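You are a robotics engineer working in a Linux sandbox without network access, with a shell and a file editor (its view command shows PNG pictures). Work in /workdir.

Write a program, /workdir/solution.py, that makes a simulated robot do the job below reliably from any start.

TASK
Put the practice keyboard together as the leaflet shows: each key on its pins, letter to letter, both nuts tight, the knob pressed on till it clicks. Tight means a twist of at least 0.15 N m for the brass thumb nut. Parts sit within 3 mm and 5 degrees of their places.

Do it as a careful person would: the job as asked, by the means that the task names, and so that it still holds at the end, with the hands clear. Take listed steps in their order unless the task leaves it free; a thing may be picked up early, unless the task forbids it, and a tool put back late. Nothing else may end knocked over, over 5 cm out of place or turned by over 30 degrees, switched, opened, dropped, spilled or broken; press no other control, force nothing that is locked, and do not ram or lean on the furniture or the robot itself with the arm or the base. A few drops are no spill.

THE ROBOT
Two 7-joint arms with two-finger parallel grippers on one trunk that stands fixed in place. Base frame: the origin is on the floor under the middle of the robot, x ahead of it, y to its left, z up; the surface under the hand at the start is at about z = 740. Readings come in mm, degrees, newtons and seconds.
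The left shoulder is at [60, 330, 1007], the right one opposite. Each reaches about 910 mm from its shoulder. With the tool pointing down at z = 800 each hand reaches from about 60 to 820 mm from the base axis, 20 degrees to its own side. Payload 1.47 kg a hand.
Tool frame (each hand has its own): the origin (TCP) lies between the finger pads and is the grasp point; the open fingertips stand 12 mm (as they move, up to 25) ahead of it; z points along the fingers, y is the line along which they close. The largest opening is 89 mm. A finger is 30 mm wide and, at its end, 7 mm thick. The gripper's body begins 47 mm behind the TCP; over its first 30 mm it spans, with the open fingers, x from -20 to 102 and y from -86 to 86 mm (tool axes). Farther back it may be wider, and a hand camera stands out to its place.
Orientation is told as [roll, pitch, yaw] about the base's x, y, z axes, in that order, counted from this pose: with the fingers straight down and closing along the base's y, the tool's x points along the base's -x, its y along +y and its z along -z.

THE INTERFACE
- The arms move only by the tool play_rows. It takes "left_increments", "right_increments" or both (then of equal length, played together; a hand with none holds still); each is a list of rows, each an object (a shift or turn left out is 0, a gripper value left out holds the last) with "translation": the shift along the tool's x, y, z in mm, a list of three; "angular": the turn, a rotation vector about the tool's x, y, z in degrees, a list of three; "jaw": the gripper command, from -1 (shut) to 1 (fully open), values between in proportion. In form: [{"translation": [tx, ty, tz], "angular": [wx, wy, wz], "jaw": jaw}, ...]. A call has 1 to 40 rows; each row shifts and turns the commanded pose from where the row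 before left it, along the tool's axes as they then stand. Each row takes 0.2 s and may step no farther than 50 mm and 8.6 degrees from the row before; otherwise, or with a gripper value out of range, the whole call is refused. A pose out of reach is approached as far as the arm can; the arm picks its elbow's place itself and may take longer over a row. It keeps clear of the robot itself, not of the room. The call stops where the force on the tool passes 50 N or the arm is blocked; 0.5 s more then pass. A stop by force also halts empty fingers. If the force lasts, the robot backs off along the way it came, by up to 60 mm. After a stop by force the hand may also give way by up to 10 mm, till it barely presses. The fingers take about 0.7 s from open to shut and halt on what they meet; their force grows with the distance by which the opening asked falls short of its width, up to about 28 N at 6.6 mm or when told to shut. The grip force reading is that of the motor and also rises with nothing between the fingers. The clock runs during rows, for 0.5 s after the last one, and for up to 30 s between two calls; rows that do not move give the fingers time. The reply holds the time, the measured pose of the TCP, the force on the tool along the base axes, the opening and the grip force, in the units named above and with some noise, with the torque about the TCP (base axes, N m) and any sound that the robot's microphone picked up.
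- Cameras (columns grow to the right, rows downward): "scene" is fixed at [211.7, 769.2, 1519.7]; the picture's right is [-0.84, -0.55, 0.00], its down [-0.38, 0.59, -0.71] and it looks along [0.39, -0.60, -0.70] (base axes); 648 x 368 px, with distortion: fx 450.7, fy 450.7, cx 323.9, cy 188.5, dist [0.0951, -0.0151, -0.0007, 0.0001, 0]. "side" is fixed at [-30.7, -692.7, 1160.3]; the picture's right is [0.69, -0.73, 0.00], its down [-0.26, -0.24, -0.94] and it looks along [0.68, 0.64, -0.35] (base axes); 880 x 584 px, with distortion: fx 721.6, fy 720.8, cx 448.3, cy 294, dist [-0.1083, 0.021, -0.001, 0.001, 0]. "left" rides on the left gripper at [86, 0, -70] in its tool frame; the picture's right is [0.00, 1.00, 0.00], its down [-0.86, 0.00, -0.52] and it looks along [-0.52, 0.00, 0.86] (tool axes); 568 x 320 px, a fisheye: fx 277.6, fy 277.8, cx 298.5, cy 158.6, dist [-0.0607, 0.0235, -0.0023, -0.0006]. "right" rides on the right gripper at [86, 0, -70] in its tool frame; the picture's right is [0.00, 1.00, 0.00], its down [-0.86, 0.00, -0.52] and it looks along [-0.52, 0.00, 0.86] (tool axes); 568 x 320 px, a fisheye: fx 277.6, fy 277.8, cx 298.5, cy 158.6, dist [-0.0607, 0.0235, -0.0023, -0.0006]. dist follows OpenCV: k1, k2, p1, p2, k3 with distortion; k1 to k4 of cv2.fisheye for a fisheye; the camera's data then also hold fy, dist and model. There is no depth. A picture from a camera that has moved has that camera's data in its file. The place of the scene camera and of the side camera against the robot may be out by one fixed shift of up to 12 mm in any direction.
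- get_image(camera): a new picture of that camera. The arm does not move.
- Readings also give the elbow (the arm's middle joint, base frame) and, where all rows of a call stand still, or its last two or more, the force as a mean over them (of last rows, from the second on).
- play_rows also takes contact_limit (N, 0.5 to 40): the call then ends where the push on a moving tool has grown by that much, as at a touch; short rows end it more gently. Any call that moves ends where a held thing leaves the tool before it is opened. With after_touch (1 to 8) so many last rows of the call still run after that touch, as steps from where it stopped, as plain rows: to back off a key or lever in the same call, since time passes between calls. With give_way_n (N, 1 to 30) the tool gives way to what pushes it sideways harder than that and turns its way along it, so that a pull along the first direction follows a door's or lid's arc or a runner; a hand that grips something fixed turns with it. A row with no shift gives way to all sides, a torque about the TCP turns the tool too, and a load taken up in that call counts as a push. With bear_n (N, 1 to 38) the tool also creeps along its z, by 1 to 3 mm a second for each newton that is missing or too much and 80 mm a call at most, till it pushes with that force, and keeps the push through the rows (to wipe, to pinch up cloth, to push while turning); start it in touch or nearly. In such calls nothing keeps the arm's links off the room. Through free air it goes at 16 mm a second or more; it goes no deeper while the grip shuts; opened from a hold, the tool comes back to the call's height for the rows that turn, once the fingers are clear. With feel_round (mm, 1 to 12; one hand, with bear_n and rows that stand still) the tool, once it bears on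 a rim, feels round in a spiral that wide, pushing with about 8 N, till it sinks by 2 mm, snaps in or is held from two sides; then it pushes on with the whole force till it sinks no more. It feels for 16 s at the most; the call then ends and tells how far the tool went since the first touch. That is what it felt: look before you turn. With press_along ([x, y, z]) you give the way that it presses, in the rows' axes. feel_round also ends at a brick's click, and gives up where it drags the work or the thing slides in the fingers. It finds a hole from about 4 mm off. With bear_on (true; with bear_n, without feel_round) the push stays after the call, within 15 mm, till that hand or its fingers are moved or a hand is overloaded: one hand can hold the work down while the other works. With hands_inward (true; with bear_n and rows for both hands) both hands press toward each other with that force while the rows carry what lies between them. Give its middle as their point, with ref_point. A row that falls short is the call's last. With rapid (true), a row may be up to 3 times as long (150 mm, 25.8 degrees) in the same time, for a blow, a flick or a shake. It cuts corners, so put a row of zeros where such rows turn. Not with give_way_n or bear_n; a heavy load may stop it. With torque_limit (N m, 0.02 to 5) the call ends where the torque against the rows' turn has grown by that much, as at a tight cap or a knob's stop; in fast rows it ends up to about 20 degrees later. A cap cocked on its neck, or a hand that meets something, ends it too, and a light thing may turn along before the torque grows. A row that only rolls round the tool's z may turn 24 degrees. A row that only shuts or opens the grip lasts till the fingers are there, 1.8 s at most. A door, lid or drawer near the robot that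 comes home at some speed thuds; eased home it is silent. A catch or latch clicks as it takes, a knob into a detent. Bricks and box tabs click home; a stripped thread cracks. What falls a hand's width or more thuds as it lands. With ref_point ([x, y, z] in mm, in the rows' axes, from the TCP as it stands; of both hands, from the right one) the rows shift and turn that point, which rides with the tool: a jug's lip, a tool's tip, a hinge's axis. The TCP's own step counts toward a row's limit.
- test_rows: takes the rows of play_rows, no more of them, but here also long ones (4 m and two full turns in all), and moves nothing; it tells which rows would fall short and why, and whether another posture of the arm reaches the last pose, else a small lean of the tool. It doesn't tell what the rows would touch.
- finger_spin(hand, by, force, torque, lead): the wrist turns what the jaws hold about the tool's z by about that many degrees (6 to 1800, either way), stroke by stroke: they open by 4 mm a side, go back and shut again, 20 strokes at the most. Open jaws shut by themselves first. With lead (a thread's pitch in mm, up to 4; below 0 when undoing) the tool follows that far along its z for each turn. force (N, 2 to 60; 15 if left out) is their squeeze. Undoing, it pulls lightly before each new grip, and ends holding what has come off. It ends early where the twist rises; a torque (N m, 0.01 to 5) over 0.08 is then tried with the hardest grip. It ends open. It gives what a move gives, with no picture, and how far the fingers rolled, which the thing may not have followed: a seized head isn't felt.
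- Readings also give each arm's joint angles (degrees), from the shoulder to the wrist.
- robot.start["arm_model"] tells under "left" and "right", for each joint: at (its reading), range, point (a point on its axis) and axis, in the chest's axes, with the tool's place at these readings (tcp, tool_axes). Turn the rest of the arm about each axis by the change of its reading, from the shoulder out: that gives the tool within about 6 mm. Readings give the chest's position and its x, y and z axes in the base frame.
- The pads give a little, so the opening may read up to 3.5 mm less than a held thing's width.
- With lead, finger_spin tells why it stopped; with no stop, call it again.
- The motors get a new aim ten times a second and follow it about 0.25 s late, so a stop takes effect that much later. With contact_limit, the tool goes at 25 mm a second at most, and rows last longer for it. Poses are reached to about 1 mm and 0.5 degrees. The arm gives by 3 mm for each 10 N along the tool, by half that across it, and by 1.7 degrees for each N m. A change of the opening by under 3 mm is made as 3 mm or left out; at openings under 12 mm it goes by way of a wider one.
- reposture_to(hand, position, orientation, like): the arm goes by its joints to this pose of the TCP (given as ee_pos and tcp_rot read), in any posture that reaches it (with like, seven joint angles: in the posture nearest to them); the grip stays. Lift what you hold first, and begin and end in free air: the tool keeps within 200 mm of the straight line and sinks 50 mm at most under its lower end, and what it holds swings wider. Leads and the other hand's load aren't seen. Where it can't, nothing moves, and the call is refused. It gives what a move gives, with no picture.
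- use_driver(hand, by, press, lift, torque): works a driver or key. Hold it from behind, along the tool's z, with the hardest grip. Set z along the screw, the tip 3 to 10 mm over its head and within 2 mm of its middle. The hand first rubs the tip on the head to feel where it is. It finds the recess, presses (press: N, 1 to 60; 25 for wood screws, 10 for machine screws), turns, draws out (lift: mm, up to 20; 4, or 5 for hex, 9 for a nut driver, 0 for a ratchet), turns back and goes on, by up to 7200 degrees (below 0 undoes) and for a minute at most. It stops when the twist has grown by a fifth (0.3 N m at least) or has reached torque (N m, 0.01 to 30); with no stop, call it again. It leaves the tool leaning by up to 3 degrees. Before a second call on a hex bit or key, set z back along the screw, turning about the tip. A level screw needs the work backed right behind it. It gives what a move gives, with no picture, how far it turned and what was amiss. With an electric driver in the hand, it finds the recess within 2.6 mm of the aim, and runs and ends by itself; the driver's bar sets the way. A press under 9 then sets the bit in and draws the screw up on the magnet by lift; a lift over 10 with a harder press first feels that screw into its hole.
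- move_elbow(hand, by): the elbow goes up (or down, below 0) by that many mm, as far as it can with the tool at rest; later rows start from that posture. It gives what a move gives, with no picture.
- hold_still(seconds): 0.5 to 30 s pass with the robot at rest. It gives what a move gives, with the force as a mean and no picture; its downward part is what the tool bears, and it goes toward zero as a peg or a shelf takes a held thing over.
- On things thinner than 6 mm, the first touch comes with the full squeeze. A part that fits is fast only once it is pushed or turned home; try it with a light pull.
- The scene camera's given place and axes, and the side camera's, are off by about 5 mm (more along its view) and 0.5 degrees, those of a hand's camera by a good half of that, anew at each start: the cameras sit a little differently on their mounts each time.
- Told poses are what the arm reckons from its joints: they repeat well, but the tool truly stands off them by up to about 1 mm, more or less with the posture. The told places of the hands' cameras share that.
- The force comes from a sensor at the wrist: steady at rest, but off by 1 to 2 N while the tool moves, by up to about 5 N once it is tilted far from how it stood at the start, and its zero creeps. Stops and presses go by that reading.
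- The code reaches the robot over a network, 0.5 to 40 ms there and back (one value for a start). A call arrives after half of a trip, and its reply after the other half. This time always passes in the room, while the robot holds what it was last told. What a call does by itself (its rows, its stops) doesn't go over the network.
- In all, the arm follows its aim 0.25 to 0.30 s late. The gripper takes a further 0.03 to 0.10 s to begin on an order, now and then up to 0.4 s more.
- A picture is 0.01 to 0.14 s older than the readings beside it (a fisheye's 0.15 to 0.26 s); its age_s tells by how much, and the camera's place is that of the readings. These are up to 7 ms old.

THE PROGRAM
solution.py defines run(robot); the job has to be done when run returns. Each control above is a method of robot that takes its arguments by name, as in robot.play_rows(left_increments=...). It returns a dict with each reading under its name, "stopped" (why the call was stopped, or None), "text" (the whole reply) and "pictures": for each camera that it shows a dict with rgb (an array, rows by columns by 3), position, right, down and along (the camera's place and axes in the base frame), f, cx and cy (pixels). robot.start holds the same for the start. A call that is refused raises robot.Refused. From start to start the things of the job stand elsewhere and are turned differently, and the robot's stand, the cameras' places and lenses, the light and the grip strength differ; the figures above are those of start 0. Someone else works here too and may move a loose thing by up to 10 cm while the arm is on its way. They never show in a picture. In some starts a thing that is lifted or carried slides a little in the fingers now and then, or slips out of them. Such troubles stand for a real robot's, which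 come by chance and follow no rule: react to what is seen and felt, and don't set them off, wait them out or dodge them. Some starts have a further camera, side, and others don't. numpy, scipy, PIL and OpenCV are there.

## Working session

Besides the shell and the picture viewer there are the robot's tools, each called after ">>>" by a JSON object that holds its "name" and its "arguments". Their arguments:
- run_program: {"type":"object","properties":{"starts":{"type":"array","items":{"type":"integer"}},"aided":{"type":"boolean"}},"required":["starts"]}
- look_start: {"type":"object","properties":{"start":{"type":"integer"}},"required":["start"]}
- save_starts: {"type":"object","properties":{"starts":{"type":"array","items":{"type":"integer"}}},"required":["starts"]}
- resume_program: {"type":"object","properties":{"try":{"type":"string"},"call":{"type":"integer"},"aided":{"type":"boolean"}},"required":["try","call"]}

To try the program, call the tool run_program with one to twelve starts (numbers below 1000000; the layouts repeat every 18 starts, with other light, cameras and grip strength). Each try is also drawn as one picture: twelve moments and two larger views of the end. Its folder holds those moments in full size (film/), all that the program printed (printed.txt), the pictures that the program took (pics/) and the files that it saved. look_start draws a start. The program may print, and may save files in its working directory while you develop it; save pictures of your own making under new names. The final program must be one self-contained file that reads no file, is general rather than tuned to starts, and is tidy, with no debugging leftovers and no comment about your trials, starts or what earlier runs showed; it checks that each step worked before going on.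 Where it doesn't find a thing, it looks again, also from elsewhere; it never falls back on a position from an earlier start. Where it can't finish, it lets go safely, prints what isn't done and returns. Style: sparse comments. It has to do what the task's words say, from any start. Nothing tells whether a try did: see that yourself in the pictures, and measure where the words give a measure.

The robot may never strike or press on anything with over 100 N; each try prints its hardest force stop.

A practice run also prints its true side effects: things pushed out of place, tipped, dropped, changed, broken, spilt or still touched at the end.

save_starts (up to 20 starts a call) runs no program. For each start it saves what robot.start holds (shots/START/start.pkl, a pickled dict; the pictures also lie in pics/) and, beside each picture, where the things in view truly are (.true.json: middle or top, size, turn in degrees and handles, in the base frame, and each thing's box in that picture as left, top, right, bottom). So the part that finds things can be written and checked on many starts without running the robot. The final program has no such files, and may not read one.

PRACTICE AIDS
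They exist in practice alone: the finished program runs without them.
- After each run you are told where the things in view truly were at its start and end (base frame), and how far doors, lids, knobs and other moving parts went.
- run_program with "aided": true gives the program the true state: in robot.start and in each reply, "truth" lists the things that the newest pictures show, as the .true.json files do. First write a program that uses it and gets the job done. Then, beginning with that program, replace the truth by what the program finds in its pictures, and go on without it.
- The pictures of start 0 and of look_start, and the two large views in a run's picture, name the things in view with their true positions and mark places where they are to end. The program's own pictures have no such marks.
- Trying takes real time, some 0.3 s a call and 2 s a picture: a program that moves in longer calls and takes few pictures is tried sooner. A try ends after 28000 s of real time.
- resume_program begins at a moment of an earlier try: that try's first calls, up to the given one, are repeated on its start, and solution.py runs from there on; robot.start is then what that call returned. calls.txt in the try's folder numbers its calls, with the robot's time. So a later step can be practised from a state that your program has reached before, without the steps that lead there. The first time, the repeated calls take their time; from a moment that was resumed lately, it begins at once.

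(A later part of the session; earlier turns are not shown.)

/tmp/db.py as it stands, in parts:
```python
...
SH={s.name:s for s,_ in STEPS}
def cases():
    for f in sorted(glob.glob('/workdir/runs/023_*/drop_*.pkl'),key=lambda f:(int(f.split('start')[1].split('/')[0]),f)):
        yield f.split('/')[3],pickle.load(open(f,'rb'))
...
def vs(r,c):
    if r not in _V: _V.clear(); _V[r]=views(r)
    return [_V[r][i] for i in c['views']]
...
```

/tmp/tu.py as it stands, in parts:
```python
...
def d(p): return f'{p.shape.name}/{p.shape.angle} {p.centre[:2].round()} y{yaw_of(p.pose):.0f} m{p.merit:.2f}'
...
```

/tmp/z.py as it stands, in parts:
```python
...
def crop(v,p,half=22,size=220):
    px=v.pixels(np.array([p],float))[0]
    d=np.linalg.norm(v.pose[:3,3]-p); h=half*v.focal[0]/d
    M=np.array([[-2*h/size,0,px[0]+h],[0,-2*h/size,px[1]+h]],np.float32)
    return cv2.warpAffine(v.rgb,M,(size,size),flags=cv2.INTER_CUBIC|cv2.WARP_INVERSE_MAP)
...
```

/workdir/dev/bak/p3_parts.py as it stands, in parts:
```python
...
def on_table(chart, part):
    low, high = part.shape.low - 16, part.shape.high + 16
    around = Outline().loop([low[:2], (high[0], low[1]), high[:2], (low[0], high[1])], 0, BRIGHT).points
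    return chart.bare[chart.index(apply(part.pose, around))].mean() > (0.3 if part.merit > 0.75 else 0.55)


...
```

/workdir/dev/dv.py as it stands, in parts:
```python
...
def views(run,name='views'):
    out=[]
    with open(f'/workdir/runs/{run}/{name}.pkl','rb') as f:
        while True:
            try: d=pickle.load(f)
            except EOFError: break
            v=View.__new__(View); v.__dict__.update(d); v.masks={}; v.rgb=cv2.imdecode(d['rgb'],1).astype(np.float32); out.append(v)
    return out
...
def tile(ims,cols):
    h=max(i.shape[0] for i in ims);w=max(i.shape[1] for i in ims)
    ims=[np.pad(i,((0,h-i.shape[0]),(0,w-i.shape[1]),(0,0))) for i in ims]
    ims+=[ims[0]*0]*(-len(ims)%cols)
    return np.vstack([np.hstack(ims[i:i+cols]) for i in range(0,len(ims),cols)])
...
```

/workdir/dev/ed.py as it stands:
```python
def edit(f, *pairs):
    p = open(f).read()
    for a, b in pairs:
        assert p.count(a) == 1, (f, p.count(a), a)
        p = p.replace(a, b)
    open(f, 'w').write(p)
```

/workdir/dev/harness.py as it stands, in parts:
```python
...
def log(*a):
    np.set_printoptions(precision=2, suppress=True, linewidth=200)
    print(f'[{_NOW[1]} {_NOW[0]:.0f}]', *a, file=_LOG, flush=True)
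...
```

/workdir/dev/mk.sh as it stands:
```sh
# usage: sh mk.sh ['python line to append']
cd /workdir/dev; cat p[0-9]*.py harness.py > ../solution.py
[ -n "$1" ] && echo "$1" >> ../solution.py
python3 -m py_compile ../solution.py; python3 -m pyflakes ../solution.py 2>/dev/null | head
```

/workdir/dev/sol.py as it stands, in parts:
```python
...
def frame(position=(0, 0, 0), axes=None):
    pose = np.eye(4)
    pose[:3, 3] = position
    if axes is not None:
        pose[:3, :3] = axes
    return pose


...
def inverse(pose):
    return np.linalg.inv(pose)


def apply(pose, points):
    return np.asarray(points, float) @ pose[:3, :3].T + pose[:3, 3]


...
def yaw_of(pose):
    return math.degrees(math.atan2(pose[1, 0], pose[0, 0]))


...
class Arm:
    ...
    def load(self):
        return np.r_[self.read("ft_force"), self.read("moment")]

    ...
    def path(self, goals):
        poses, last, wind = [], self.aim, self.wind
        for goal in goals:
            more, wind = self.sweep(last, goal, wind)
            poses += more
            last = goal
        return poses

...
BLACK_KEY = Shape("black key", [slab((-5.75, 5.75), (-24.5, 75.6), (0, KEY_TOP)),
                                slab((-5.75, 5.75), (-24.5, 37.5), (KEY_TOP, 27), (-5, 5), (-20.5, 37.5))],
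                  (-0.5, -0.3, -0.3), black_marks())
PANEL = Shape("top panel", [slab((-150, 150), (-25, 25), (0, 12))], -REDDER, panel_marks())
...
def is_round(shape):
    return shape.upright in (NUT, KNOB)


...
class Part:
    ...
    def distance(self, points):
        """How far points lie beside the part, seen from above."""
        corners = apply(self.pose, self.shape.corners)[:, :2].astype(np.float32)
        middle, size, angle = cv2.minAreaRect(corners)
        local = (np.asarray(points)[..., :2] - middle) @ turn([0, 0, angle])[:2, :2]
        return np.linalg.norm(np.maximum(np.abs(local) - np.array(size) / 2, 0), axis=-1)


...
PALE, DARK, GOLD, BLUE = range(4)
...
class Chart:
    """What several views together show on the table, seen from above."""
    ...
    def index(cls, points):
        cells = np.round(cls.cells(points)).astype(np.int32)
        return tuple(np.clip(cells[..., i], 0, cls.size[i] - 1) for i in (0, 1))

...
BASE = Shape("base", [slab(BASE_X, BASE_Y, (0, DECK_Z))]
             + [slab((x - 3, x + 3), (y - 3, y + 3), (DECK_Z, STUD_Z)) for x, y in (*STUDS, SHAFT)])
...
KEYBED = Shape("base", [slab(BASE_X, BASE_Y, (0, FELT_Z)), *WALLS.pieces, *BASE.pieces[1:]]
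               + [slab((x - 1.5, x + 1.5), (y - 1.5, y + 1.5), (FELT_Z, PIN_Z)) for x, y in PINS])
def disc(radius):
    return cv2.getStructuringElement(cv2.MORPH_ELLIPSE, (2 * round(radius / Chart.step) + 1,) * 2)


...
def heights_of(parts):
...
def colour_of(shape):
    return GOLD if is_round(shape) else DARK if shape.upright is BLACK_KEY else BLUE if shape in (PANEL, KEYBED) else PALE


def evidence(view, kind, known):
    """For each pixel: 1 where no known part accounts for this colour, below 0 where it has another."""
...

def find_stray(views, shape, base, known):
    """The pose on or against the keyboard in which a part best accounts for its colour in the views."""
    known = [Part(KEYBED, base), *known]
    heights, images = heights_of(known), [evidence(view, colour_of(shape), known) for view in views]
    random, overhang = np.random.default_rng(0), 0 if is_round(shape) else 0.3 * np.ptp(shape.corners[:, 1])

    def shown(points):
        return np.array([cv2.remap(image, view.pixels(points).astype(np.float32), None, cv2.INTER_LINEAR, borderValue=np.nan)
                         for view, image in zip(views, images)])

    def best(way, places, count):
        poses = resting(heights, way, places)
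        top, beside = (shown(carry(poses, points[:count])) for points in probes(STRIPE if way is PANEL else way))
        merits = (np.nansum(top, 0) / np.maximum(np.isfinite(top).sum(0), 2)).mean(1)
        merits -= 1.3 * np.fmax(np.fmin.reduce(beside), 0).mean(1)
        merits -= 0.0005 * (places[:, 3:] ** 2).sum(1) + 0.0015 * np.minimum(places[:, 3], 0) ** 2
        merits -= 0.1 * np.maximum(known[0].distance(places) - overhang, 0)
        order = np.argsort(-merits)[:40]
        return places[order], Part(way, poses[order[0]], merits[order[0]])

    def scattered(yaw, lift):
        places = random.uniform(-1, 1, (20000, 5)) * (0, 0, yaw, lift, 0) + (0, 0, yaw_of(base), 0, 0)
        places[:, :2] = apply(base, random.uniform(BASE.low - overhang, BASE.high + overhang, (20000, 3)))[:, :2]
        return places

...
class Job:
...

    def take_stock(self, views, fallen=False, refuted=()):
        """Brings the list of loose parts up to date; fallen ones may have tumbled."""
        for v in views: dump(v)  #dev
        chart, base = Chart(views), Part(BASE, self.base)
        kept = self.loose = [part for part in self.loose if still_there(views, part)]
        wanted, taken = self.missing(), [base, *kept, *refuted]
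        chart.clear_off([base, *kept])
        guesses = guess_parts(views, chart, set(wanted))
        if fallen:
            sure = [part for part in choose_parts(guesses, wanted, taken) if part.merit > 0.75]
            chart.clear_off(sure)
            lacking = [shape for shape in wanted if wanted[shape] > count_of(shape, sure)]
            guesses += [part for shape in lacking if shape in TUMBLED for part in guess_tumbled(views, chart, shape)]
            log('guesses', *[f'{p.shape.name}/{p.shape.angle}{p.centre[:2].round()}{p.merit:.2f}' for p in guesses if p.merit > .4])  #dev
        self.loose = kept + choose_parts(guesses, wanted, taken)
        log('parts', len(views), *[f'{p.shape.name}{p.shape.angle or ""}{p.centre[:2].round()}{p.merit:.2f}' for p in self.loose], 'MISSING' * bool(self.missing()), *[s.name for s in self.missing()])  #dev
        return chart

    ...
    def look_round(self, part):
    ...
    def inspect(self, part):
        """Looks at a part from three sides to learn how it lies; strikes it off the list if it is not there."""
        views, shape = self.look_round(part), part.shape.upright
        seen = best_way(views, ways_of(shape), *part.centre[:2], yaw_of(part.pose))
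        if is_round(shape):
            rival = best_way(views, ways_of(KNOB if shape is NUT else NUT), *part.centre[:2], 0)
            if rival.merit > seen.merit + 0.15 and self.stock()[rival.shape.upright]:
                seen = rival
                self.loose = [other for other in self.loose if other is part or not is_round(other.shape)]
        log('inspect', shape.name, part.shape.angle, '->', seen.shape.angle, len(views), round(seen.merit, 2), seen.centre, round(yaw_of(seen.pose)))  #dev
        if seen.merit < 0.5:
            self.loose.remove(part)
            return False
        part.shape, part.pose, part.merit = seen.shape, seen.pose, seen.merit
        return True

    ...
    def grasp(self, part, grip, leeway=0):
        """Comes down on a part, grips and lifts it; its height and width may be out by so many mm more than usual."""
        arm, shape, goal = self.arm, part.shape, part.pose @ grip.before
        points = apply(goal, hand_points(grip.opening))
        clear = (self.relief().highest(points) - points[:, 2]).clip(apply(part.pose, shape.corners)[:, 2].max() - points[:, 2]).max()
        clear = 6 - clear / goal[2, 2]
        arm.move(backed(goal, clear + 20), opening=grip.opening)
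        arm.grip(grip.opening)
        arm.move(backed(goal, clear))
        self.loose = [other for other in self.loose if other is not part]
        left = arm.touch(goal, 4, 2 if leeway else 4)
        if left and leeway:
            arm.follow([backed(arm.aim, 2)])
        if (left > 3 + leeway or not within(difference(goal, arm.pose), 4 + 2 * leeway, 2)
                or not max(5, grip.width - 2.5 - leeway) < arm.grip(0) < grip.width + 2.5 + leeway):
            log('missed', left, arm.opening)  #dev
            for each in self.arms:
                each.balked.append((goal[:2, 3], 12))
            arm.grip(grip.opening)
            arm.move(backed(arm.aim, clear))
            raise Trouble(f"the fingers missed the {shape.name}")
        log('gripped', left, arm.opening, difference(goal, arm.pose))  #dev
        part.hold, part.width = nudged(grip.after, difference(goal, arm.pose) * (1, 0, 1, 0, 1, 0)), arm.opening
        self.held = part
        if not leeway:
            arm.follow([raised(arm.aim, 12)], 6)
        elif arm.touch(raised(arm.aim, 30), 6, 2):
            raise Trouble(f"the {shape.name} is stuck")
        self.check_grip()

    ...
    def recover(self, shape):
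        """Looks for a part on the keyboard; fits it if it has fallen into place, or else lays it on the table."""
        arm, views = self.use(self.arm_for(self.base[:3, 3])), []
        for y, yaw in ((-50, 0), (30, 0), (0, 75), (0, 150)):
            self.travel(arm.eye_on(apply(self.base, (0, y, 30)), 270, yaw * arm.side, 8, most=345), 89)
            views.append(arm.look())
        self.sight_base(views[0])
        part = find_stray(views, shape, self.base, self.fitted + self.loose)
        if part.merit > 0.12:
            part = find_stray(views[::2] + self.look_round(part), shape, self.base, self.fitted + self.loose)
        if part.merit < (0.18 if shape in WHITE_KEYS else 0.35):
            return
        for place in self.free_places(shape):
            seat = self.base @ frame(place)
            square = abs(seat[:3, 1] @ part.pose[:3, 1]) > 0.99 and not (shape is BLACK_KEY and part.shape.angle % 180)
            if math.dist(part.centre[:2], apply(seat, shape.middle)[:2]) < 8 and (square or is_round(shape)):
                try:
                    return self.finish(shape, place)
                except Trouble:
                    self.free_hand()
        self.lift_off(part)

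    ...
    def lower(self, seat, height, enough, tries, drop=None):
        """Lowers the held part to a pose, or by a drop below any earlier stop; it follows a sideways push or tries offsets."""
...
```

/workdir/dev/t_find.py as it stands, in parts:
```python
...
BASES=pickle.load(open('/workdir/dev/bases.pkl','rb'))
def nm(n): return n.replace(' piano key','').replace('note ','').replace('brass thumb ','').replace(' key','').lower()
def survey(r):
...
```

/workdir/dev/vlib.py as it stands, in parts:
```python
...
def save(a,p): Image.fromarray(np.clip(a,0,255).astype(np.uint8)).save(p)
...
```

```bash
cd /workdir/dev; cat > /tmp/e.py <<'E'
from ed import edit
edit('p4_plan.py',
('''BLUE if shape in (PANEL, KEYBED) else PALE''','''BLUE if shape.upright in (PANEL, KEYBED) else PALE'''),
('''def find_stray(views, shape, base, known):
    """The pose on or against the keyboard in which a part best accounts for its colour in the views."""
    known = [Part(KEYBED, base), *known]
    heights, images = heights_of(known), [evidence(view, colour_of(shape), known) for view in views]
    random, overhang = np.random.default_rng(0), 0 if is_round(shape) else 0.3 * np.ptp(shape.corners[:, 1])
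''','''def find_stray(views, shape, base, known, room):
    """The pose on or against the keyboard or its panel in which a part best accounts for its colour in the views."""
    known = [Part(KEYBED, base), *known]
    heights, images = heights_of(known), [evidence(view, colour_of(shape), known) for view in views]
    random, overhang = np.random.default_rng(0), 0 if is_round(shape) else 0.3 * np.ptp(shape.corners[:, 1])
    ground = (heights_of([part for part in known if colour_of(part.shape) == BLUE]) > 0).astype(np.uint8)
    ground |= cv2.dilate(ground, disc(overhang)) & (room > 15)
'''),
('''        merits -= 0.1 * np.maximum(known[0].distance(places) - overhang, 0)
''','''        merits -= 1 - ground[Chart.index(places)]
'''),
('''        places = random.uniform(-1, 1, (20000, 5)) * (0, 0, yaw, lift, 0) + (0, 0, yaw_of(base), 0, 0)
        places[:, :2] = apply(base, random.uniform(BASE.low - overhang, BASE.high + overhang, (20000, 3)))[:, :2]
''','''        places = random.uniform(-1, 1, (30000, 5)) * (1, 1, yaw, lift, 0) + (*Chart.corner, yaw_of(base), 0, 0)
        places[:, :2] += Chart.step * random.choice(np.argwhere(ground), len(places))
'''))
edit('p5_job.py',
('''        part = find_stray(views, shape, self.base, self.fitted + self.loose)
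        if part.merit > 0.12:
            part = find_stray(views[::2] + self.look_round(part), shape, self.base, self.fitted + self.loose)
''','''        scene = shape, self.base, self.fitted + self.loose, self.room
        part = find_stray(views, *scene)
        if part.merit > 0.12:
            part = find_stray(views[::2] + self.look_round(part), *scene)
'''),
('((-50, 0), (30, 0), (0, 75), (0, 150))','((-50, 0), (60, 0), (10, 75), (10, 150))'),
('''        clear = 6 - clear / goal[2, 2]
''','''        clear = 6 + 2 * leeway - clear / goal[2, 2]
'''),
('''        if seen.merit < 0.5:
            self.loose.remove(part)''','''        if seen.merit < (0.5 if self.on_table(seen) else 0.75):
            self.loose.remove(part)'''),
('''            log('guesses',''','''            guesses = [part for part in guesses if part.merit > 0.7 or self.on_table(part)]
            log('guesses','''),
('''    def take_stock(self''','''    def on_table(self, part):
        return self.room[Chart.index(part.centre)] > 5

    def take_stock(self'''))
E
python3 /tmp/e.py 2>&1 || PYTHONPATH=. python3 /tmp/e.py; sh mk.sh; cat /tmp/db.py /tmp/ps.py; cat sol.py
```

```text
Traceback (most recent call last):
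  File "/tmp/e.py", line 1, in <module>
    from ed import edit
ModuleNotFoundError: No module named 'ed'
import sys,time; sys.path.insert(0,'/tmp')
from tu import *
SH={s.name:s for s,_ in STEPS}
def cases():
    for f in sorted(glob.glob('/workdir/runs/023_*/drop_*.pkl'),key=lambda f:(int(f.split('start')[1].split('/')[0]),f)):
        yield f.split('/')[3],pickle.load(open(f,'rb'))
_V={}
def vs(r,c):
    if r not in _V: _V.clear(); _V[r]=views(r)
    return [_V[r][i] for i in c['views']]
if __name__=='__main__':
    last={r:c for r,c in cases()}
    ims=[]
    for r,c in last.items():
        v=vs(r,c)[0]; im=np.ascontiguousarray(up(v)[20:260,90:470]); cv2.putText(im,r[9:],(4,20),0,.7,(255,255,0),2); ims.append(im)
    save(tile(ims,3))
import sys,gzip,glob,re; sys.path.insert(0,'/workdir/dev')
from dv import *
def base_at(r,n):
    S=sorted((int(re.findall(r'state_(\d+)',f)[0]),f) for f in glob.glob(f'/workdir/runs/{r}/state_*.pkl'))
    return pickle.load(gzip.open([f for c,f in S if c>=n][0]))['base']
def draw(v,pts,s=2,col=(0,255,0),a=None):
    if a is None: a=cv2.resize(255*(v.rgb/255)**0.7,None,fx=s,fy=s,interpolation=cv2.INTER_CUBIC)
    for q in v.pixels(pts): cv2.circle(a,tuple(((q+.5)*s-.5).round().astype(int).tolist()),1,col,-1)
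    return a
if __name__=='__main__':
  ims=[]
  for r,k in (('014_start36',62),('014_start46',72),('014_start46',73),('014_start47',60)):
    v=views(r)[k]; seat=base_at(r,v.call)@frame((-2,64,DECK_Z))
    fit=fit_shape([v],PANEL,seat,(0.4,0.4,3,.2,1.5,.3),((6,4),(2,1.5))); o=PANEL.outline(v,fit.pose); P=apply(fit.pose,o.points)
    print(fit.x,fit.share(),fit.share('rim'),fit.share('stripe'),fit.share('hole'))
    a=draw(v,P[fit.good],2); a=draw(v,P[~fit.good],2,(255,0,0),a); ims.append(a[::-1,::-1][100:500,100:1000])
  save(tile(ims,2))
"""Puts the practice keyboard together: black keys, white keys, top panel, nuts, knob."""
import contextlib
import functools
import itertools
import math

import cv2
import numpy as np
from scipy.spatial import ConvexHull
from scipy.spatial.transform import Rotation

TABLE = 740.0
UP = np.array([0.0, 0.0, 1.0])
DOWN = np.diag([-1.0, 1.0, -1.0])
UPPER_ARM, FOREARM, FOREARM_SKEW, WRIST_LENGTH, WRIST_OFFSET = 297.7, 351.2, 12.75, 246.9, 76.0
FOLDED = 500.0


class Trouble(Exception):
    """A step did not come out as meant."""


# ---------------------------------------------------------------- poses

def turn(vector):
    return Rotation.from_rotvec(vector, degrees=True).as_matrix()


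def turn_of(matrix):
    return Rotation.from_matrix(matrix).as_rotvec(degrees=True)


def frame(position=(0, 0, 0), axes=None):
    pose = np.eye(4)
    pose[:3, 3] = position
    if axes is not None:
        pose[:3, :3] = axes
    return pose


def flat(x, y, z, yaw):
    return frame((x, y, z), turn([0, 0, yaw]))


def tool(position, yaw, lean=(0, 0)):
    return frame(position, turn([lean[0], lean[1], 0]) @ turn([0, 0, yaw]) @ DOWN)


def split(pose):
    """The yaw and lean that tool() makes this pose from."""
    axis = np.cross(-UP, pose[:3, 2])
    size = np.linalg.norm(axis)
    lean = axis * math.degrees(math.atan2(size, -pose[2, 2])) / max(size, 1e-9)
    level = turn(-lean) @ pose[:3, :3] @ DOWN
    return math.degrees(math.atan2(level[1, 0], level[0, 0])), lean[:2]


def inverse(pose):
    return np.linalg.inv(pose)


def apply(pose, points):
    return np.asarray(points, float) @ pose[:3, :3].T + pose[:3, 3]


def nudged(pose, change):
    return pose @ frame(change[:3], turn(change[3:6]))


def difference(pose, other):
    """The change that nudges one pose into the other."""
    change = inverse(pose) @ other
    return np.r_[change[:3, 3], turn_of(change[:3, :3])]


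def within(change, mm, degrees):
    return np.linalg.norm(change[:3]) <= mm and np.linalg.norm(change[3:6]) <= degrees


def shifted(pose, by):
    return frame(by) @ pose


def raised(pose, by):
    return shifted(pose, (0, 0, by))


def backed(pose, by):
    return pose @ frame((0, 0, -by))


def yaw_of(pose):
    return math.degrees(math.atan2(pose[1, 0], pose[0, 0]))


def wrap(angle):
    return (angle + 180.0) % 360.0 - 180.0


def tip_length(opening):
    return math.sqrt(55.0 ** 2 - ((opening - 17.0) / 2) ** 2) - 29.8


# ---------------------------------------------------------------- cameras

MOUNT = frame((86.0, 0.0, -70.0), turn([0, -31.15, 0]) @ turn([0, 0, 90]))


class View:
    """One picture, with its lens and the pose it was taken from."""

    def __init__(self, picture, hand=None, opening=None, mount=None, tool_pose=None):
        self.rgb = np.asarray(picture["rgb"], np.float32)
        self.focal = np.array([picture["f"], picture.get("fy", picture["f"])], float)
        self.centre = np.array([picture["cx"], picture["cy"]], float)
        self.dist = np.r_[picture.get("dist", ()), np.zeros(5)]
        self.fisheye = picture.get("model") == "fisheye"
        axes = np.stack([picture["right"], picture["down"], picture["along"]], 1)
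        self.told = frame(picture["position"], Rotation.from_matrix(axes).as_matrix())
        self.hand, self.opening, self.masks = hand, opening, {}
        self.tool = self.told @ inverse(MOUNT) if tool_pose is None else tool_pose
        self.pose = self.told if mount is None else nudged(self.told, mount)

    def pixels(self, points, pose=None):
        x, y, z = np.moveaxis(apply(inverse(self.pose if pose is None else pose), points), -1, 0)
        k = self.dist
        if self.fisheye:
            r = np.hypot(x, y) + 1e-9
            t = np.minimum(np.arctan2(r, z), 1.6)
            q = t * t
            scale = t * (1 + q * (k[0] + q * (k[1] + q * (k[2] + q * k[3])))) / r
            u, v = x * scale, y * scale
        else:
            z = np.maximum(z, 1e-3)
            x, y = np.clip(x / z, -1.3, 1.3), np.clip(y / z, -1.3, 1.3)
            q = x * x + y * y
            scale = 1 + q * (k[0] + q * (k[1] + q * k[4]))
            u = x * scale + 2 * k[2] * x * y + k[3] * (q + 2 * x * x)
            v = y * scale + 2 * k[3] * x * y + k[2] * (q + 2 * y * y)
        return np.stack([u, v], -1) * self.focal + self.centre

    def sample(self, pixels, image=None, how=cv2.INTER_LINEAR):
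        grid = np.asarray(pixels, np.float32)
        rows = grid.reshape(1, -1, 2) if grid.ndim == 2 else grid
        found = cv2.remap(self.rgb if image is None else image, rows, None, how)
        return found[0] if grid.ndim == 2 else found

    def clear(self, grow=2):
        """Mask of the pixels that show neither the fingers nor the lens's rim."""
        key = (grow, self.pose.tobytes())
        if key not in self.masks:
            v, u = np.ogrid[:self.rgb.shape[0], :self.rgb.shape[1]]
            mask = (np.hypot(u - self.centre[0], v - self.centre[1]) < 0.98 * self.focal[0]).astype(np.uint8)
            mask[[0, -1]] = mask[:, [0, -1]] = 0
            for side, block in itertools.product((-1, 1), finger_blocks(self.opening)):
                corners = self.pixels(apply(self.tool, block * (1, side, 1)))
                cv2.fillConvexPoly(mask, cv2.convexHull(np.round(corners).astype(np.int32)), 0)
            self.masks[key] = cv2.erode(mask, np.ones((2 * grow + 1,) * 2, np.uint8))
        return self.masks[key]

    def from_above(self, area, z, step, image=None):
        """The plane at height z as a picture whose rows run along x and columns along y."""
        x, y = np.mgrid[area[0]:area[1]:step, area[2]:area[3]:step]
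        pixels = self.pixels(np.stack([x, y, np.full(x.shape, float(z))], -1))
        seen = self.sample(pixels, self.clear(4 if self.hand else 1), cv2.INTER_NEAREST) > 0
        return self.sample(pixels, image), seen


def box(xs, ys, zs):
    return np.array(list(itertools.product(xs, ys, zs)), float)


def finger_blocks(opening):
    half, tip = opening / 2, tip_length(opening)
    return [box((-15, 15), (half, half + 7), (tip - 42, tip)),
            box((-10, 10), (half, half + 13), (tip - 42, tip - 18)),
            np.vstack([box((-15, 15), (half - 1, half + 18), (tip - 40,)),
                       box((-15, 15), (half - 10, half + 55), (tip - 75,))])]


# ---------------------------------------------------------------- arms

class Arm:
    def __init__(self, robot, name):
        self.robot, self.name = robot, name
        self.side = 1 if name == "left" else -1
        self.reply = robot.start
        point = robot.start["arm_model"][name]["point"][1]
        self.shoulder = np.array(robot.start["chest position"]) + point
        self.mount, self.home = np.zeros(6), tool((320, 340 * self.side, 1090), 28 * self.side)
        self.parked, self.clicked, self.balked = False, False, []
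        self.resync()

    def call(self, control, **arguments):
        try:
            self.reply = getattr(self.robot, control)(**arguments)
        except self.robot.Refused as refusal:
            raise Trouble(f"{control} was refused: {refusal}")
        sounds = self.reply["text"].partition("heard:")[2].partition("\n")[0]
        self.clicked |= "snap" in sounds or "click" in sounds
        return self.reply["stopped"]

    def read(self, what):
        return np.array(self.reply[f"{self.name}_{what}"], float)

    @property
    def pose(self):
        axes = Rotation.from_euler("xyz", self.read("tcp_rot"), degrees=True).as_matrix()
        return frame(self.read("ee_pos"), axes @ DOWN)

    @property
    def opening(self):
        return float(self.read("gripper_width"))

    @property
    def load(self):
        return np.r_[self.read("ft_force"), self.read("moment")]

    def resync(self):
        self.aim, self.trust = self.pose, 1
        self.wind = self.winding(self.aim, self.read("joint angles")[6] + 180)

    def bearing(self, position):
        return math.degrees(math.atan2(position[1] - self.shoulder[1], position[0] - self.shoulder[0]))

    def winding(self, pose, near=180):
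        """The tool's yaw against the arm's bearing; the last joint allows 5 to 355."""
        bearing = np.arctan2(pose[..., 1, 3] - self.shoulder[1], pose[..., 0, 3] - self.shoulder[0])
        yaw = np.arctan2(-pose[..., 0, 1] - pose[..., 1, 0], pose[..., 1, 1] - pose[..., 0, 0])
        return near + wrap(self.side * np.degrees(yaw - bearing) - near)

    def wrist(self, pose):
        """The way from the shoulder to the wrist at this pose."""
        z = pose[..., :3, 2]
        behind = pose[..., :3, 3] - WRIST_LENGTH * z - self.shoulder
        across = behind - (behind * z).sum(-1, keepdims=True) * z
        return behind - WRIST_OFFSET * across / np.linalg.norm(across, axis=-1, keepdims=True)

    def slack(self, pose):
        """How many mm the arm could still stretch at this pose; it bends no further than to FOLDED."""
        return UPPER_ARM + FOREARM - np.linalg.norm(self.wrist(pose), axis=-1)

    def bend(self, pose):
        """How many degrees the hand is bent down from the forearm; at 0 the wrist flips over."""
        wrist, z = self.wrist(pose), pose[..., :3, 2]
        length, level = np.linalg.norm(wrist, axis=-1), np.linalg.norm(wrist[..., :2], axis=-1)
        slope = np.arccos(np.clip((length ** 2 + FOREARM ** 2 - UPPER_ARM ** 2) / (2 * length * FOREARM), -1, 1))
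        slope += math.radians(FOREARM_SKEW) - np.arctan2(wrist[..., 2], level)
        return np.degrees(np.arcsin(-z[..., 2] * np.cos(slope) - (z * wrist)[..., :2].sum(-1) / level * np.sin(slope)))

    def within_reach(self, pose, slack=6):
        """The pose, leant outward or inward as far as the arm needs it."""
        outward = math.radians(self.bearing(pose[:3, 3]))
        more = turn([math.sin(outward), -math.cos(outward), 0])
        pose = pose.copy()
        for _ in range(60):
            now = self.slack(pose)
            if slack <= now <= FOLDED - 15:
                break
            pose[:3, :3] = (more if now < slack else more.T) @ pose[:3, :3]
        return pose

    def rows(self, poses, step=48.0, angle=8.3):
        rows, last = [], self.aim
        for pose in poses:
            shift = pose[:3, 3] - last[:3, 3]
            spin = turn_of(last[:3, :3].T @ pose[:3, :3])
            count = max(1, math.ceil(np.linalg.norm(shift) / step), math.ceil(np.linalg.norm(spin) / angle))
            for i in range(count):
                axes = last[:3, :3] @ turn(spin * i / count)
                rows.append({"translation": (axes.T @ shift / count).tolist(), "angular": (spin / count).tolist()})
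            last = pose
        return rows

    def play(self, rows, **options):
        return self.call("play_rows", **{self.name + "_increments": rows}, **options)

    def follow(self, poses, step=48.0, opening=None):
        """Moves through free air."""
        rows = self.rows(poses, step)
        if opening is not None:
            rows[0]["jaw"] = jaw_for(opening)
        for first in range(0, len(rows), 40):
            stopped = self.play(rows[first:first + 40])
            if self.hindered():
                self.balk([self.aim] + poses)
            if stopped:
                self.resync()
                raise Trouble(f"the {self.name} arm was stopped: {stopped}")
        self.aim = poses[-1].copy()
        self.wind = self.winding(self.aim, self.read("joint angles")[6] + 180)
        if self.astray():
            self.rest()
            if self.astray():
                self.resync()
                raise Trouble(f"the {self.name} arm fell short")

    def hindered(self):
        return "out of reach" in self.reply["text"] or "leant on" in self.reply["text"]

    def balk(self, poses):
        """Backs away along a path whose end the arm could not get to, and remembers the place."""
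        self.resync()
        self.balked.append((poses[-1][:2, 3], 50))
        here = np.argmin([np.linalg.norm(difference(self.aim, pose)) for pose in poses])
        self.play(self.rows(poses[max(here - 1, 0)::-1][:6])[:40])
        self.resync()
        raise Trouble(f"a place was out of the {self.name} arm's reach")

    def shuns(self, poses):
        return sum(np.linalg.norm(poses[..., :2, 3] - place, axis=-1) < radius for place, radius in self.balked)

    def error(self):
        return difference(self.aim, self.pose)

    def astray(self):
        return not within(self.error(), 6, 2)

    def sweep(self, start, goal, wind):
        """Poses from start to goal that turn the wrist the way it can go; also the final winding."""
        end = self.winding(goal, wind)
        if not -6 <= end <= 366:
            end %= 360
        lean, lean_end = split(start)[1], split(goal)[1]
        shift = goal[:3, 3] - start[:3, 3]
        yaw_change = self.side * (end - wind) + self.bearing(goal[:3, 3]) - self.bearing(start[:3, 3])
        count = math.ceil(max(np.linalg.norm(shift) / 45, (abs(yaw_change) + np.linalg.norm(lean_end - lean)) / 7.3))
        poses = []
        for part in np.r_[0.35, 1:count, count - 0.35] / count if count > 1 else []:
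            position = start[:3, 3] + shift * part
            yaw = self.bearing(position) + self.side * (wind + (end - wind) * part)
< truncated lines 369-1980 >
...      hold = backed(hold, -2)
        self.travel(waiting_pose(giver.side))
        giver.move(offering_pose(part.shape, giver.side) @ part.hold)
        goal = giver.aim @ inverse(part.hold) @ part.shape.roll @ hold
        taker.parked = False
        taker.move(waiting_pose(taker.side), backed(goal, 40), opening=width + 24)
        giver.rest()
        self.check_grip()
        left = taker.touch(goal, 4, 4)
        if left > 3 or abs(taker.grip(0) - width) > 2.5:
            log('missed', left, taker.opening)  #dev
            raise Trouble(f"the other hand missed the {part.shape.name}")
        log('handed', giver.name, giver.opening, taker.opening, taker.load, taker.error())  #dev
        self.arm, part.shape, part.hold, part.width = taker, part.shape.upright, hold, taker.opening
        self.dismiss(giver)
        taker.rest()
        self.check_grip()
        self.put_aside()

    def dismiss(self, arm):
        """Takes one hand away from where the two have met."""
        arm.rest()
        arm.resync()
        arm.grip(arm.opening + 20)
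        arm.move(backed(arm.aim, 45), waiting_pose(arm.side), arm.home)
        arm.lift_elbow()
        arm.parked = True

    # -- fitting

    def free_places(self, shape):
        return [place for place in dict(STEPS)[shape] if all(part.place != place for part in self.fitted)]

    def seats(self, shape):
        """The poses that a part is to be brought to next."""
        if shape.angle:
            return [waiting_pose(side) @ inverse(fitting_hold(shape)[0]) for side in (1, -1)
                    if is_round(shape) or offering_pose(shape, side)[2, 2] > -0.3]
        seats = [seat for place in self.free_places(shape) for seat in twins(shape, self.base @ frame(place))]
        return [seat for seat in seats if abs(wrap(yaw_of(seat))) < 35] if is_round(shape) else seats

    def pick(self, shape):
        """Takes a part of this shape for its next step, fetching it nearer first if need be; tells its seat."""
        for attempt in range(4):
            seats = self.seats(shape)
            plans = [(part, *plan_fitting(self.arms, part, seats, self.relief(part))) for part in self.loose if part.shape is shape]
            if not plans:
                raise Trouble(f"no {shape.name} was found")
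            part, grip, pose, seat = min(plans, key=lambda plan: plan[1].cost)
            log('plan', shape.name, shape.angle, part.centre, grip.arm.name, round(grip.cost), grip.opening)  #dev
            if grip.cost < 150 * (1 + attempt):
                part.pose = pose
                self.take(part, grip)
                return seat
            self.fetch(part, seats, attempt)
        raise Trouble(f"the {shape.name} could not be brought within reach")

    def fit(self, shape):
        """Fits one part of this shape."""
        for _ in range(4):
            ways = [part.shape for part in self.loose if part.shape.upright is shape]
            if ways and shape not in ways:
                self.pick(min(ways, key=lambda way: abs(way.angle)))
                (self.tip_over if is_round(shape) else self.hand_over)()
        seat = self.pick(shape)
        local = inverse(self.base) @ seat
        place = min(self.free_places(shape), key=lambda place: math.dist(place, local[:3, 3]))
        {PANEL: self.fit_panel, NUT: self.fit_nut, KNOB: self.fit_knob}.get(shape, self.fit_key)(local)
        self.note(shape, place)

    def note(self, shape, place):
        part = Part(shape, self.base @ frame(place))
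        part.place = place
        self.fitted.append(part)

    def finish(self, shape, place):
        """Goes on with a part that already stands on its pins or post."""
        hold = fitting_hold(shape)[0]
        options = itertools.product(self.arms, (flat(*place, yaw) for yaw in ((60, 90, 120) if is_round(shape) else (0,))))
        arm, local = min(options, key=lambda option: strain(option[0], self.base @ option[1] @ hold) + 20 * option[0].parked)
        self.use(arm)
        self.travel(raised(self.base @ local @ hold, 45), 40)
        view = arm.look()
        self.sight_base(view)
        self.focus = apply(self.base, place)
        if not is_round(shape):
            self.press_home(shape, local, arm.aim[:3, :3])
        elif max(rated([view], shape, raised(self.base @ local, height)).merit for height in (1, 5)) < 0.45:
            raise Trouble(f"the {shape.name} is not where it was")
        elif shape is NUT:
            arm.settle(raised(self.base @ local @ hold, 26))
            if arm.touch(raised(arm.aim, -22), 3, 3) > 3:
                arm.follow([raised(arm.aim, 25)])
                raise Trouble("the fingers missed the nut")
            self.tighten(local)
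        else:
            self.click_on(local, self.base @ local)
        self.note(shape, place)

    def hover(self, local, offset):
        """Brings the held part near its seat and looks at both; tells the seat's pose."""
        part = self.held
        self.travel(self.base @ shifted(local, offset) @ part.hold)
        view = self.arm.look()
        self.check_grip()
        if part.shape is not BLACK_KEY:
            self.sight_held(view)
        if not self.sight_base(view):
            self.find_base()
            self.travel(self.base @ shifted(local, offset) @ part.hold)
            view = self.arm.look()
        self.focus = apply(self.base, local[:3, 3])
        return self.base @ local

    def descend(self, goal, height):
        """Comes straight down to a pose from this height; tells how far above it something was in the way."""
        arm = self.arm
        arm.settle(raised(goal, height))
        stopped = arm.touch(raised(arm.aim, goal[2, 3] - arm.pose[2, 3]), 3, 2)
        log('down', round(arm.pose[2, 3] - goal[2, 3], 1), difference(goal, arm.pose), arm.load)  #dev
        self.check_grip()
        return arm.pose[2, 3] - goal[2, 3] if stopped else 0.0

    def lower(self, seat, height, enough, tries, drop=None):
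        """Lowers the held part to a pose, or by a drop below any earlier stop; it follows a sideways push or tries offsets."""
        arm, calm = self.arm, self.arm.load
        for x, y, yaw in tries:
            goal = seat @ flat(x, y, 0, yaw) @ self.held.hold
            for _ in range(3):
                left = self.descend(goal, height)
                if left < enough:
                    return
                if drop:
                    enough = max(enough, left - drop)
                load, height = arm.load - calm, left + 3
                arm.follow([raised(arm.aim, 3)])
                push = np.linalg.norm(load[:2])
                if push < 1.5:
                    break
                goal = frame(goal[:3, 3] + (*(0.7 * load[:2] / push), 0), turn([0, 0, np.clip(load[5], -0.3, 0.3)]) @ goal[:3, :3])
        raise Trouble(f"the {self.held.shape.name} did not go down")

    def press(self, top, force):
        """Pushes on a point from above with the shut fingers; tells how far above it they stopped."""
        arm = self.arm
        goal = frame(top + tip_length(0) * UP, arm.aim[:3, :3])
        arm.move(raised(goal, 18 if force > 3 else 32), opening=0)
        arm.touch(raised(goal, -2), 3, 2)
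        if force > 3:
            arm.touch(raised(arm.aim, -force / 2), force, 1)
        log('pressed', force, arm.clicked, difference(goal, arm.pose), arm.load)  #dev
        height = arm.pose[2, 3] - goal[2, 3]
        arm.move(raised(goal, max(height, 0) + 18))
        return height

    def seen_in_place(self, shape, local, pose=None):
        """Looks, from a second side if need be, whether a part sits on its seat."""
        arm = self.arm
        arm.move(raised(arm.aim, 20))
        for yaw in (0, 35):
            if pose is None or yaw:
                pose = arm.eye_on(apply(self.base @ local, shape.middle * (1, 1, 0)), 230 if shape is PANEL else 190, yaw * arm.side)
            self.travel(pose, 80)
            view = arm.look()
            self.sight_base(view)
            if self.sits(view, shape, self.base @ local):
                return True
            log('NOT SEATED')  #dev
        return False

    def confirm(self, shape, local, pose):
        """Checks a part that was let go over its pins."""
        axes = self.arm.aim[:3, :3]
        if not self.seen_in_place(shape, local, pose):
            self.press_home(shape, local, axes)

    def press_home(self, shape, local, axes):
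        """Presses lightly on a part that may have stuck on its pins."""
        for spot in {BLACK_KEY: [(0, 10, 27)], PANEL: box((0, -90, 90), (0,), (12,))}.get(shape, [(0, -46, KEY_TOP)]):
            self.travel(frame(apply(self.base @ local, spot) + 70 * UP, axes))
            height = self.press(apply(self.base @ local, spot), 3)
        if height > 1.5 or not self.seen_in_place(shape, local):
            raise Trouble(f"the {shape.name} is not on its pins")

    def fit_key(self, local):
        shape = self.held.shape
        if shape is BLACK_KEY:
            self.lower(raised(self.hover(local, (0, -26, 32)), -0.5), 26, 7, KEY_TRIES)
            self.let_go(7)
            self.confirm(shape, local, shifted(self.arm.aim, (-30, 0, 50)))
        else:
            self.lower(raised(self.hover(local, (0, 0, 36)), 8.5), 26, 4, KEY_TRIES)
            self.let_go(7)
            self.confirm(shape, local, raised(self.arm.aim, 50))

    def fit_panel(self, local):
        seat = self.hover(local, (0, -30, 34))
        self.arm.move(raised(seat, 34) @ self.held.hold)
        self.lower(raised(seat, 8), 21, 4, PANEL_TRIES)
        self.let_go(10)
        self.confirm(PANEL, local, self.arm.eye_on(apply(self.base, (0, 10, DECK_Z)), 230, 0, 5))

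    def fit_nut(self, local):
        """Turns the nut on its stud under a light push till a light pull shows that the thread has taken."""
        arm, height = self.arm, 17
        seat = self.hover(local, (0, 0, 27))
        seat = seat @ flat(0, 0, 0, max(0, 150 - arm.wind) * (arm.side > 0))
        for offset in ROUND_TRIES:
            goal = shifted(seat, offset) @ self.held.hold
            height = self.descend(goal, height) + 5
            arm.bear([{"angular": [0, 0, 15]}] * 8, 4)
            log('borne', arm.pose[2, 3] - goal[2, 3], arm.load)  #dev
            arm.follow([raised(arm.aim, 1.5)])
            if arm.touch(raised(arm.aim, 7), 4.5, 1.2):
                log('caught', arm.pose[2, 3] - goal[2, 3], arm.load)  #dev
                self.held, slide = None, arm.pose[2, 3] - goal[2, 3] - 5
                if slide > 2:
                    arm.grip(32)
                    arm.touch(raised(arm.aim, -slide), 3, 2)
                return self.tighten(local)
            log('free', arm.pose[2, 3] - goal[2, 3], arm.load)  #dev
        raise Trouble("the nut did not take its thread")

    def tighten(self, local):
        arm = self.arm
        goal = self.base @ local @ fitting_hold(NUT)[0]  #dev
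        for _ in range(4):
            stopped = arm.call("finger_spin", hand=arm.name, by=1800, force=15, torque=TWIST, lead=0.8)
            arm.resync()
            log('spun', difference(goal, arm.pose), arm.opening, stopped, arm.reply['text'].partition('fingers rolled')[2].split()[:4])  #dev
            if stopped:
                break
        arm.grip(36)
        if not (self.seen_in_place(NUT, local) and "rose to the torque" in (stopped or "")):
            raise Trouble("the nut did not come tight")

    def fit_knob(self, local):
        arm = self.arm
        seat = self.hover(local, (0, 0, 28))
        arm.clicked = False
        goal = seat @ self.held.hold
        left = self.descend(goal, 17)
        if left > 6.4:
            arm.follow([raised(arm.aim, 7)])
            top = self.descend(goal @ frame((0, 6, 0)), left + 7)
            arm.follow([raised(arm.aim, 3)])
            self.lower(seat, top + 3, top - 1.4, ROUND_TRIES, 1.4)
        arm.touch(raised(arm.aim, -8), 10, 1.5)
        log('pushed', arm.clicked, difference(seat @ self.held.hold, arm.pose), arm.load)  #dev
        self.let_go(10)
        arm.move(raised(arm.aim, 30))
        self.click_on(local, seat)

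    def click_on(self, local, seat):
        arm = self.arm
        for force in (20, 32, 40):
            if not arm.clicked:
                self.press(apply(seat, (0, 0, KNOB.high[2])), force)
        if not (self.seen_in_place(KNOB, local) and arm.clicked):
            raise Trouble("the knob did not click on")

    # -- the whole

    def free_hand(self):
        arm = self.arm
        if not self.other(arm).parked:
            self.dismiss(self.other(arm))
        arm.rest()
        arm.resync()
        if self.held and self.holding() and not arm.touch(raised(arm.aim, 20 * (arm.aim[2, 3] < TABLE + 120) + 1), 6, 2):
            arm.unflip()
            arm.unwind()
            return self.put_aside()
        if self.held:
            self.held, self.focus = None, arm.pose[:3, 3]
            arm.grip(arm.opening + 10)
        arm.touch(raised(arm.aim, max(1, TABLE + 120 - arm.aim[2, 3])), 8, 5)
        arm.rest()
        arm.resync()
        arm.unflip()
        arm.unwind()

    def begin(self):
        for _ in range(2):
            try:
                return self.set_up()
            except Trouble:
                self.free_hand()
        self.set_up()

    def assemble(self):
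        for shape, _ in STEPS:
            if skipped(self, shape): continue  #dev
            setbacks, recovered = 0, True
            while self.free_places(shape):
                try:
                    if _NOW[0] > LIMIT: return  #dev
                    if recovered:
                        self.fit(shape)
                    else:
                        self.free_hand()
                        self.search(shape)
                        recovered = True
                    checkpoint(self)  #dev
                except Trouble as trouble:
                    log('TROUBLE', trouble, self.arm.pose[:3, 3])  #dev
                    checkpoint(self)  #dev
                    setbacks, recovered = setbacks + 1, False
                    if setbacks > 8:
                        raise

    def withdraw(self):
        """Lays down what is held and takes both hands clear."""
        for _ in range(3):
            with contextlib.suppress(Trouble):
                if self.held or self.arm.pose[2, 3] < TABLE + 100:
                    self.free_hand()
                for arm in sorted(self.arms, key=lambda arm: arm is not self.arm):
                    self.park(arm)
                return


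def run(robot):
    job = Job(robot)
    try:
        if not restore(job):  #dev
            job.begin()
        checkpoint(job)  #dev
        job.assemble()
    except Trouble as trouble:
        print("Stopped:", trouble)
    job.withdraw()
    left = [f"{count} x {shape.name}" for shape, count in job.stock().items() if count]
    print("Not fitted: " + ", ".join(left) if left else "The keyboard is together.")
```

```bash
cd /workdir/dev; head -8 dv.py | cut -c1-200; cat > /tmp/st5.py <<'E'
import sys; sys.path.insert(0,'/tmp')
from db import *
import sol
sol.log=lambda *a:None
np.set_printoptions(precision=1,suppress=True,linewidth=200)
def state(r,n=0):
    S=sorted((int(re.findall(r'state_(\d+)',f)[0]),f) for f in glob.glob(f'/workdir/runs/{r}/state_*.pkl'))
    return pickle.load(gzip.open([f for c,f in S if c>=n][0]))
if sys.argv[1]=='x':
    sol.log=print
    r='024_start1'; s=state(r,177); V=views(r)
    K=[Part(SH[p['shape']],p['pose']) for l in s['parts'][:2] for p in l]
    for ks in ((37,38,39,40),(37,39,41,42,43)):
        t=time.time(); p=find_stray([V[k] for k in ks],BLACK_KEY,s['base'],K,s['room']); print(d(p),p.centre,time.time()-t)
    sys.exit()
prev={}; out=[]
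for n,(r,c) in enumerate(cases()):
    if int(r[9:])%2!=int(sys.argv[1]): continue
    room=state(r)['room']
    V=vs(r,c); t=time.time(); K=[Part(SH[k],c['base']@frame(p)) for k,p in c['fitted']]+[Part(SH[k],p) for k,p in c['loose']]+prev.get(r,[])
    p=find_stray(V,SH[c['name']],c['base'],K,room); t=time.time()-t
    neg=find_stray(V,SH[c['name']],c['base'],K+[p],room) if p.shape is not PANEL else p
    if p.merit>.2: prev.setdefault(r,[]).append(p)
    T=[x for x in c['truth'] or [] if x['name'].lower().replace('note ','').replace(' piano key','').replace('brass thumb ','')==c['name'].lower().replace(' key','')]
    T=min(T,key=lambda x:math.dist(x['centre'],p.centre),default=None)
    print(n,c['name'],p.shape.angle,f'{p.merit:.2f} neg {neg.merit:.2f}',apply(inverse(c['base']),neg.centre)[:2].round(),'|',T and round(np.linalg.norm(apply(inverse(p.pose),T['centre'])-p.shape.middle)),flush=True)
E
python3 /tmp/st5.py x; (OMP_NUM_THREADS=1 python3 /tmp/st5.py 0 > /tmp/o0 &  OMP_NUM_THREADS=1 python3 /tmp/st5.py 1 > /tmp/o1; wait); sort -n /tmp/o0 /tmp/o1 | paste - - | column -t -s$'\t'
```

```text
import pickle, glob, json, numpy as np, cv2, sys, os
from PIL import Image
os.system('cd /workdir/dev; cat p[0-9]*.py > sol.py')
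import sol
from sol import *
np.set_printoptions(precision=2,suppress=True,linewidth=180)
def views(run,name='views'):
    out=[]
strays 0:0.26 90:0.13 180:0.22 -90:0.15 [136.8 147.3  30.4]
black key/0 [720. -49.] y-164 m0.26 [720.1 -49.5 770.4] 7.913069248199463
strays 0:0.13 90:-0.11 180:0.04 -90:-0.10 [139.1 153.4  24.4]
black key/0 [726. -52.] y-171 m0.13 [726.2 -51.8 764.4] 8.82850170135498bash: column: command not found
```

```bash
cd /workdir/dev; sort -n /tmp/o0 /tmp/o1 | paste - - ; cat > /tmp/ev.py <<'E'
import sys; sys.path.insert(0,'/tmp')
from db import *
import sol
sol.log=lambda *a:None
def state(r,n=0):
    S=sorted((int(re.findall(r'state_(\d+)',f)[0]),f) for f in glob.glob(f'/workdir/runs/{r}/state_*.pkl'))
    return pickle.load(gzip.open([f for c,f in S if c>=n][0]))
r='024_start1'; s=state(r,177); V=views(r)
K=[Part(KEYBED,s['base'])]+[Part(SH[p['shape']],p['pose']) for l in s['parts'][:2] for p in l]
ims=[];c=np.array([726,-52,770.])
for k in (37,39,41,42,43):
    v=V[k]; ims.append(crop(v,c,80,220))
for k in (37,39,41,42,43):
    v=V[k]; e=evidence(v,DARK,K); rgb=v.rgb; v.rgb=np.dstack([np.nan_to_num((e+.7)/1.7*255,nan=a) for a in (200,0,0)]); ims.append(crop(v,c,80,220)); v.rgb=rgb
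save(tile(ims,5))
E
python3 /tmp/ev.py
```

```text
0 B -90 0.83 neg 0.76 [102. 225.] | 24	1 high C -90 0.73 neg 0.42 [-32. 221.] | 254
2 knob 0 0.48 neg -0.13 [145. 187.] | None	3 A 180 0.99 neg 0.17 [110. 219.] | 2
4 B -90 0.87 neg 0.11 [ 68. 218.] | 8	5 knob 0 0.52 neg -0.32 [-70. -34.] | None
6 high C 0 0.90 neg 0.66 [ 88. 190.] | 3	7 nut 180 0.99 neg 0.09 [-19. -56.] | 3
8 top panel 0 0.91 neg 0.91 [12. 81.] | 16	9 G 90 0.62 neg 0.51 [-68.  61.] | 228
10 A 180 0.95 neg 0.67 [-68.  59.] | 2	11 knob 180 -0.11 neg -0.35 [-160.  153.] | None
12 black key 90 0.75 neg -0.05 [ 60. 213.] | 6	13 A 0 0.86 neg 0.58 [ 34. 209.] | 1
14 nut 90 0.19 neg 0.15 [104. 192.] | 359	15 A 180 0.58 neg 0.54 [-80. 202.] | 2
16 B 0 0.93 neg 0.61 [-21. 202.] | 2	17 knob 0 0.96 neg 0.05 [-13. -59.] | None
18 B -90 0.56 neg 0.45 [-57. 211.] | 215	19 high C 0 0.97 neg 0.57 [ 99. 209.] | 1
20 knob 0 0.97 neg 0.65 [158. 139.] | None	21 black key 0 0.12 neg -0.06 [75. 95.] | 7
22 low C 0 0.98 neg 0.54 [-99. 210.] | 2	23 black key 0 0.08 neg 0.02 [ 140. -118.] | 5
24 nut 180 0.99 neg 0.24 [-152.  -87.] | 0	25 nut 90 -0.23 neg -0.27 [149. -60.] | 94
26 knob 0 0.99 neg 0.03 [-12. -58.] | None	27 nut 180 0.37 neg -0.18 [18. 74.] | 2
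28 top panel 0 0.93 neg 0.93 [25. 67.] | 1	29 nut 180 0.81 neg 0.29 [95. 92.] | 3
30 knob 0 0.71 neg 0.25 [91. 92.] | None	31 A 180 0.95 neg 0.54 [-85. 230.] | 14
32 B 0 0.74 neg 0.71 [ 67. 217.] | 3	33 knob 0 0.99 neg 0.00 [ -9. -54.] | None
34 top panel 0 1.00 neg 1.00 [ 8. 31.] | 2	35 nut 180 0.99 neg 0.05 [84. 89.] | 1
36 knob 0 0.50 neg 0.09 [77. 89.] | None	
```

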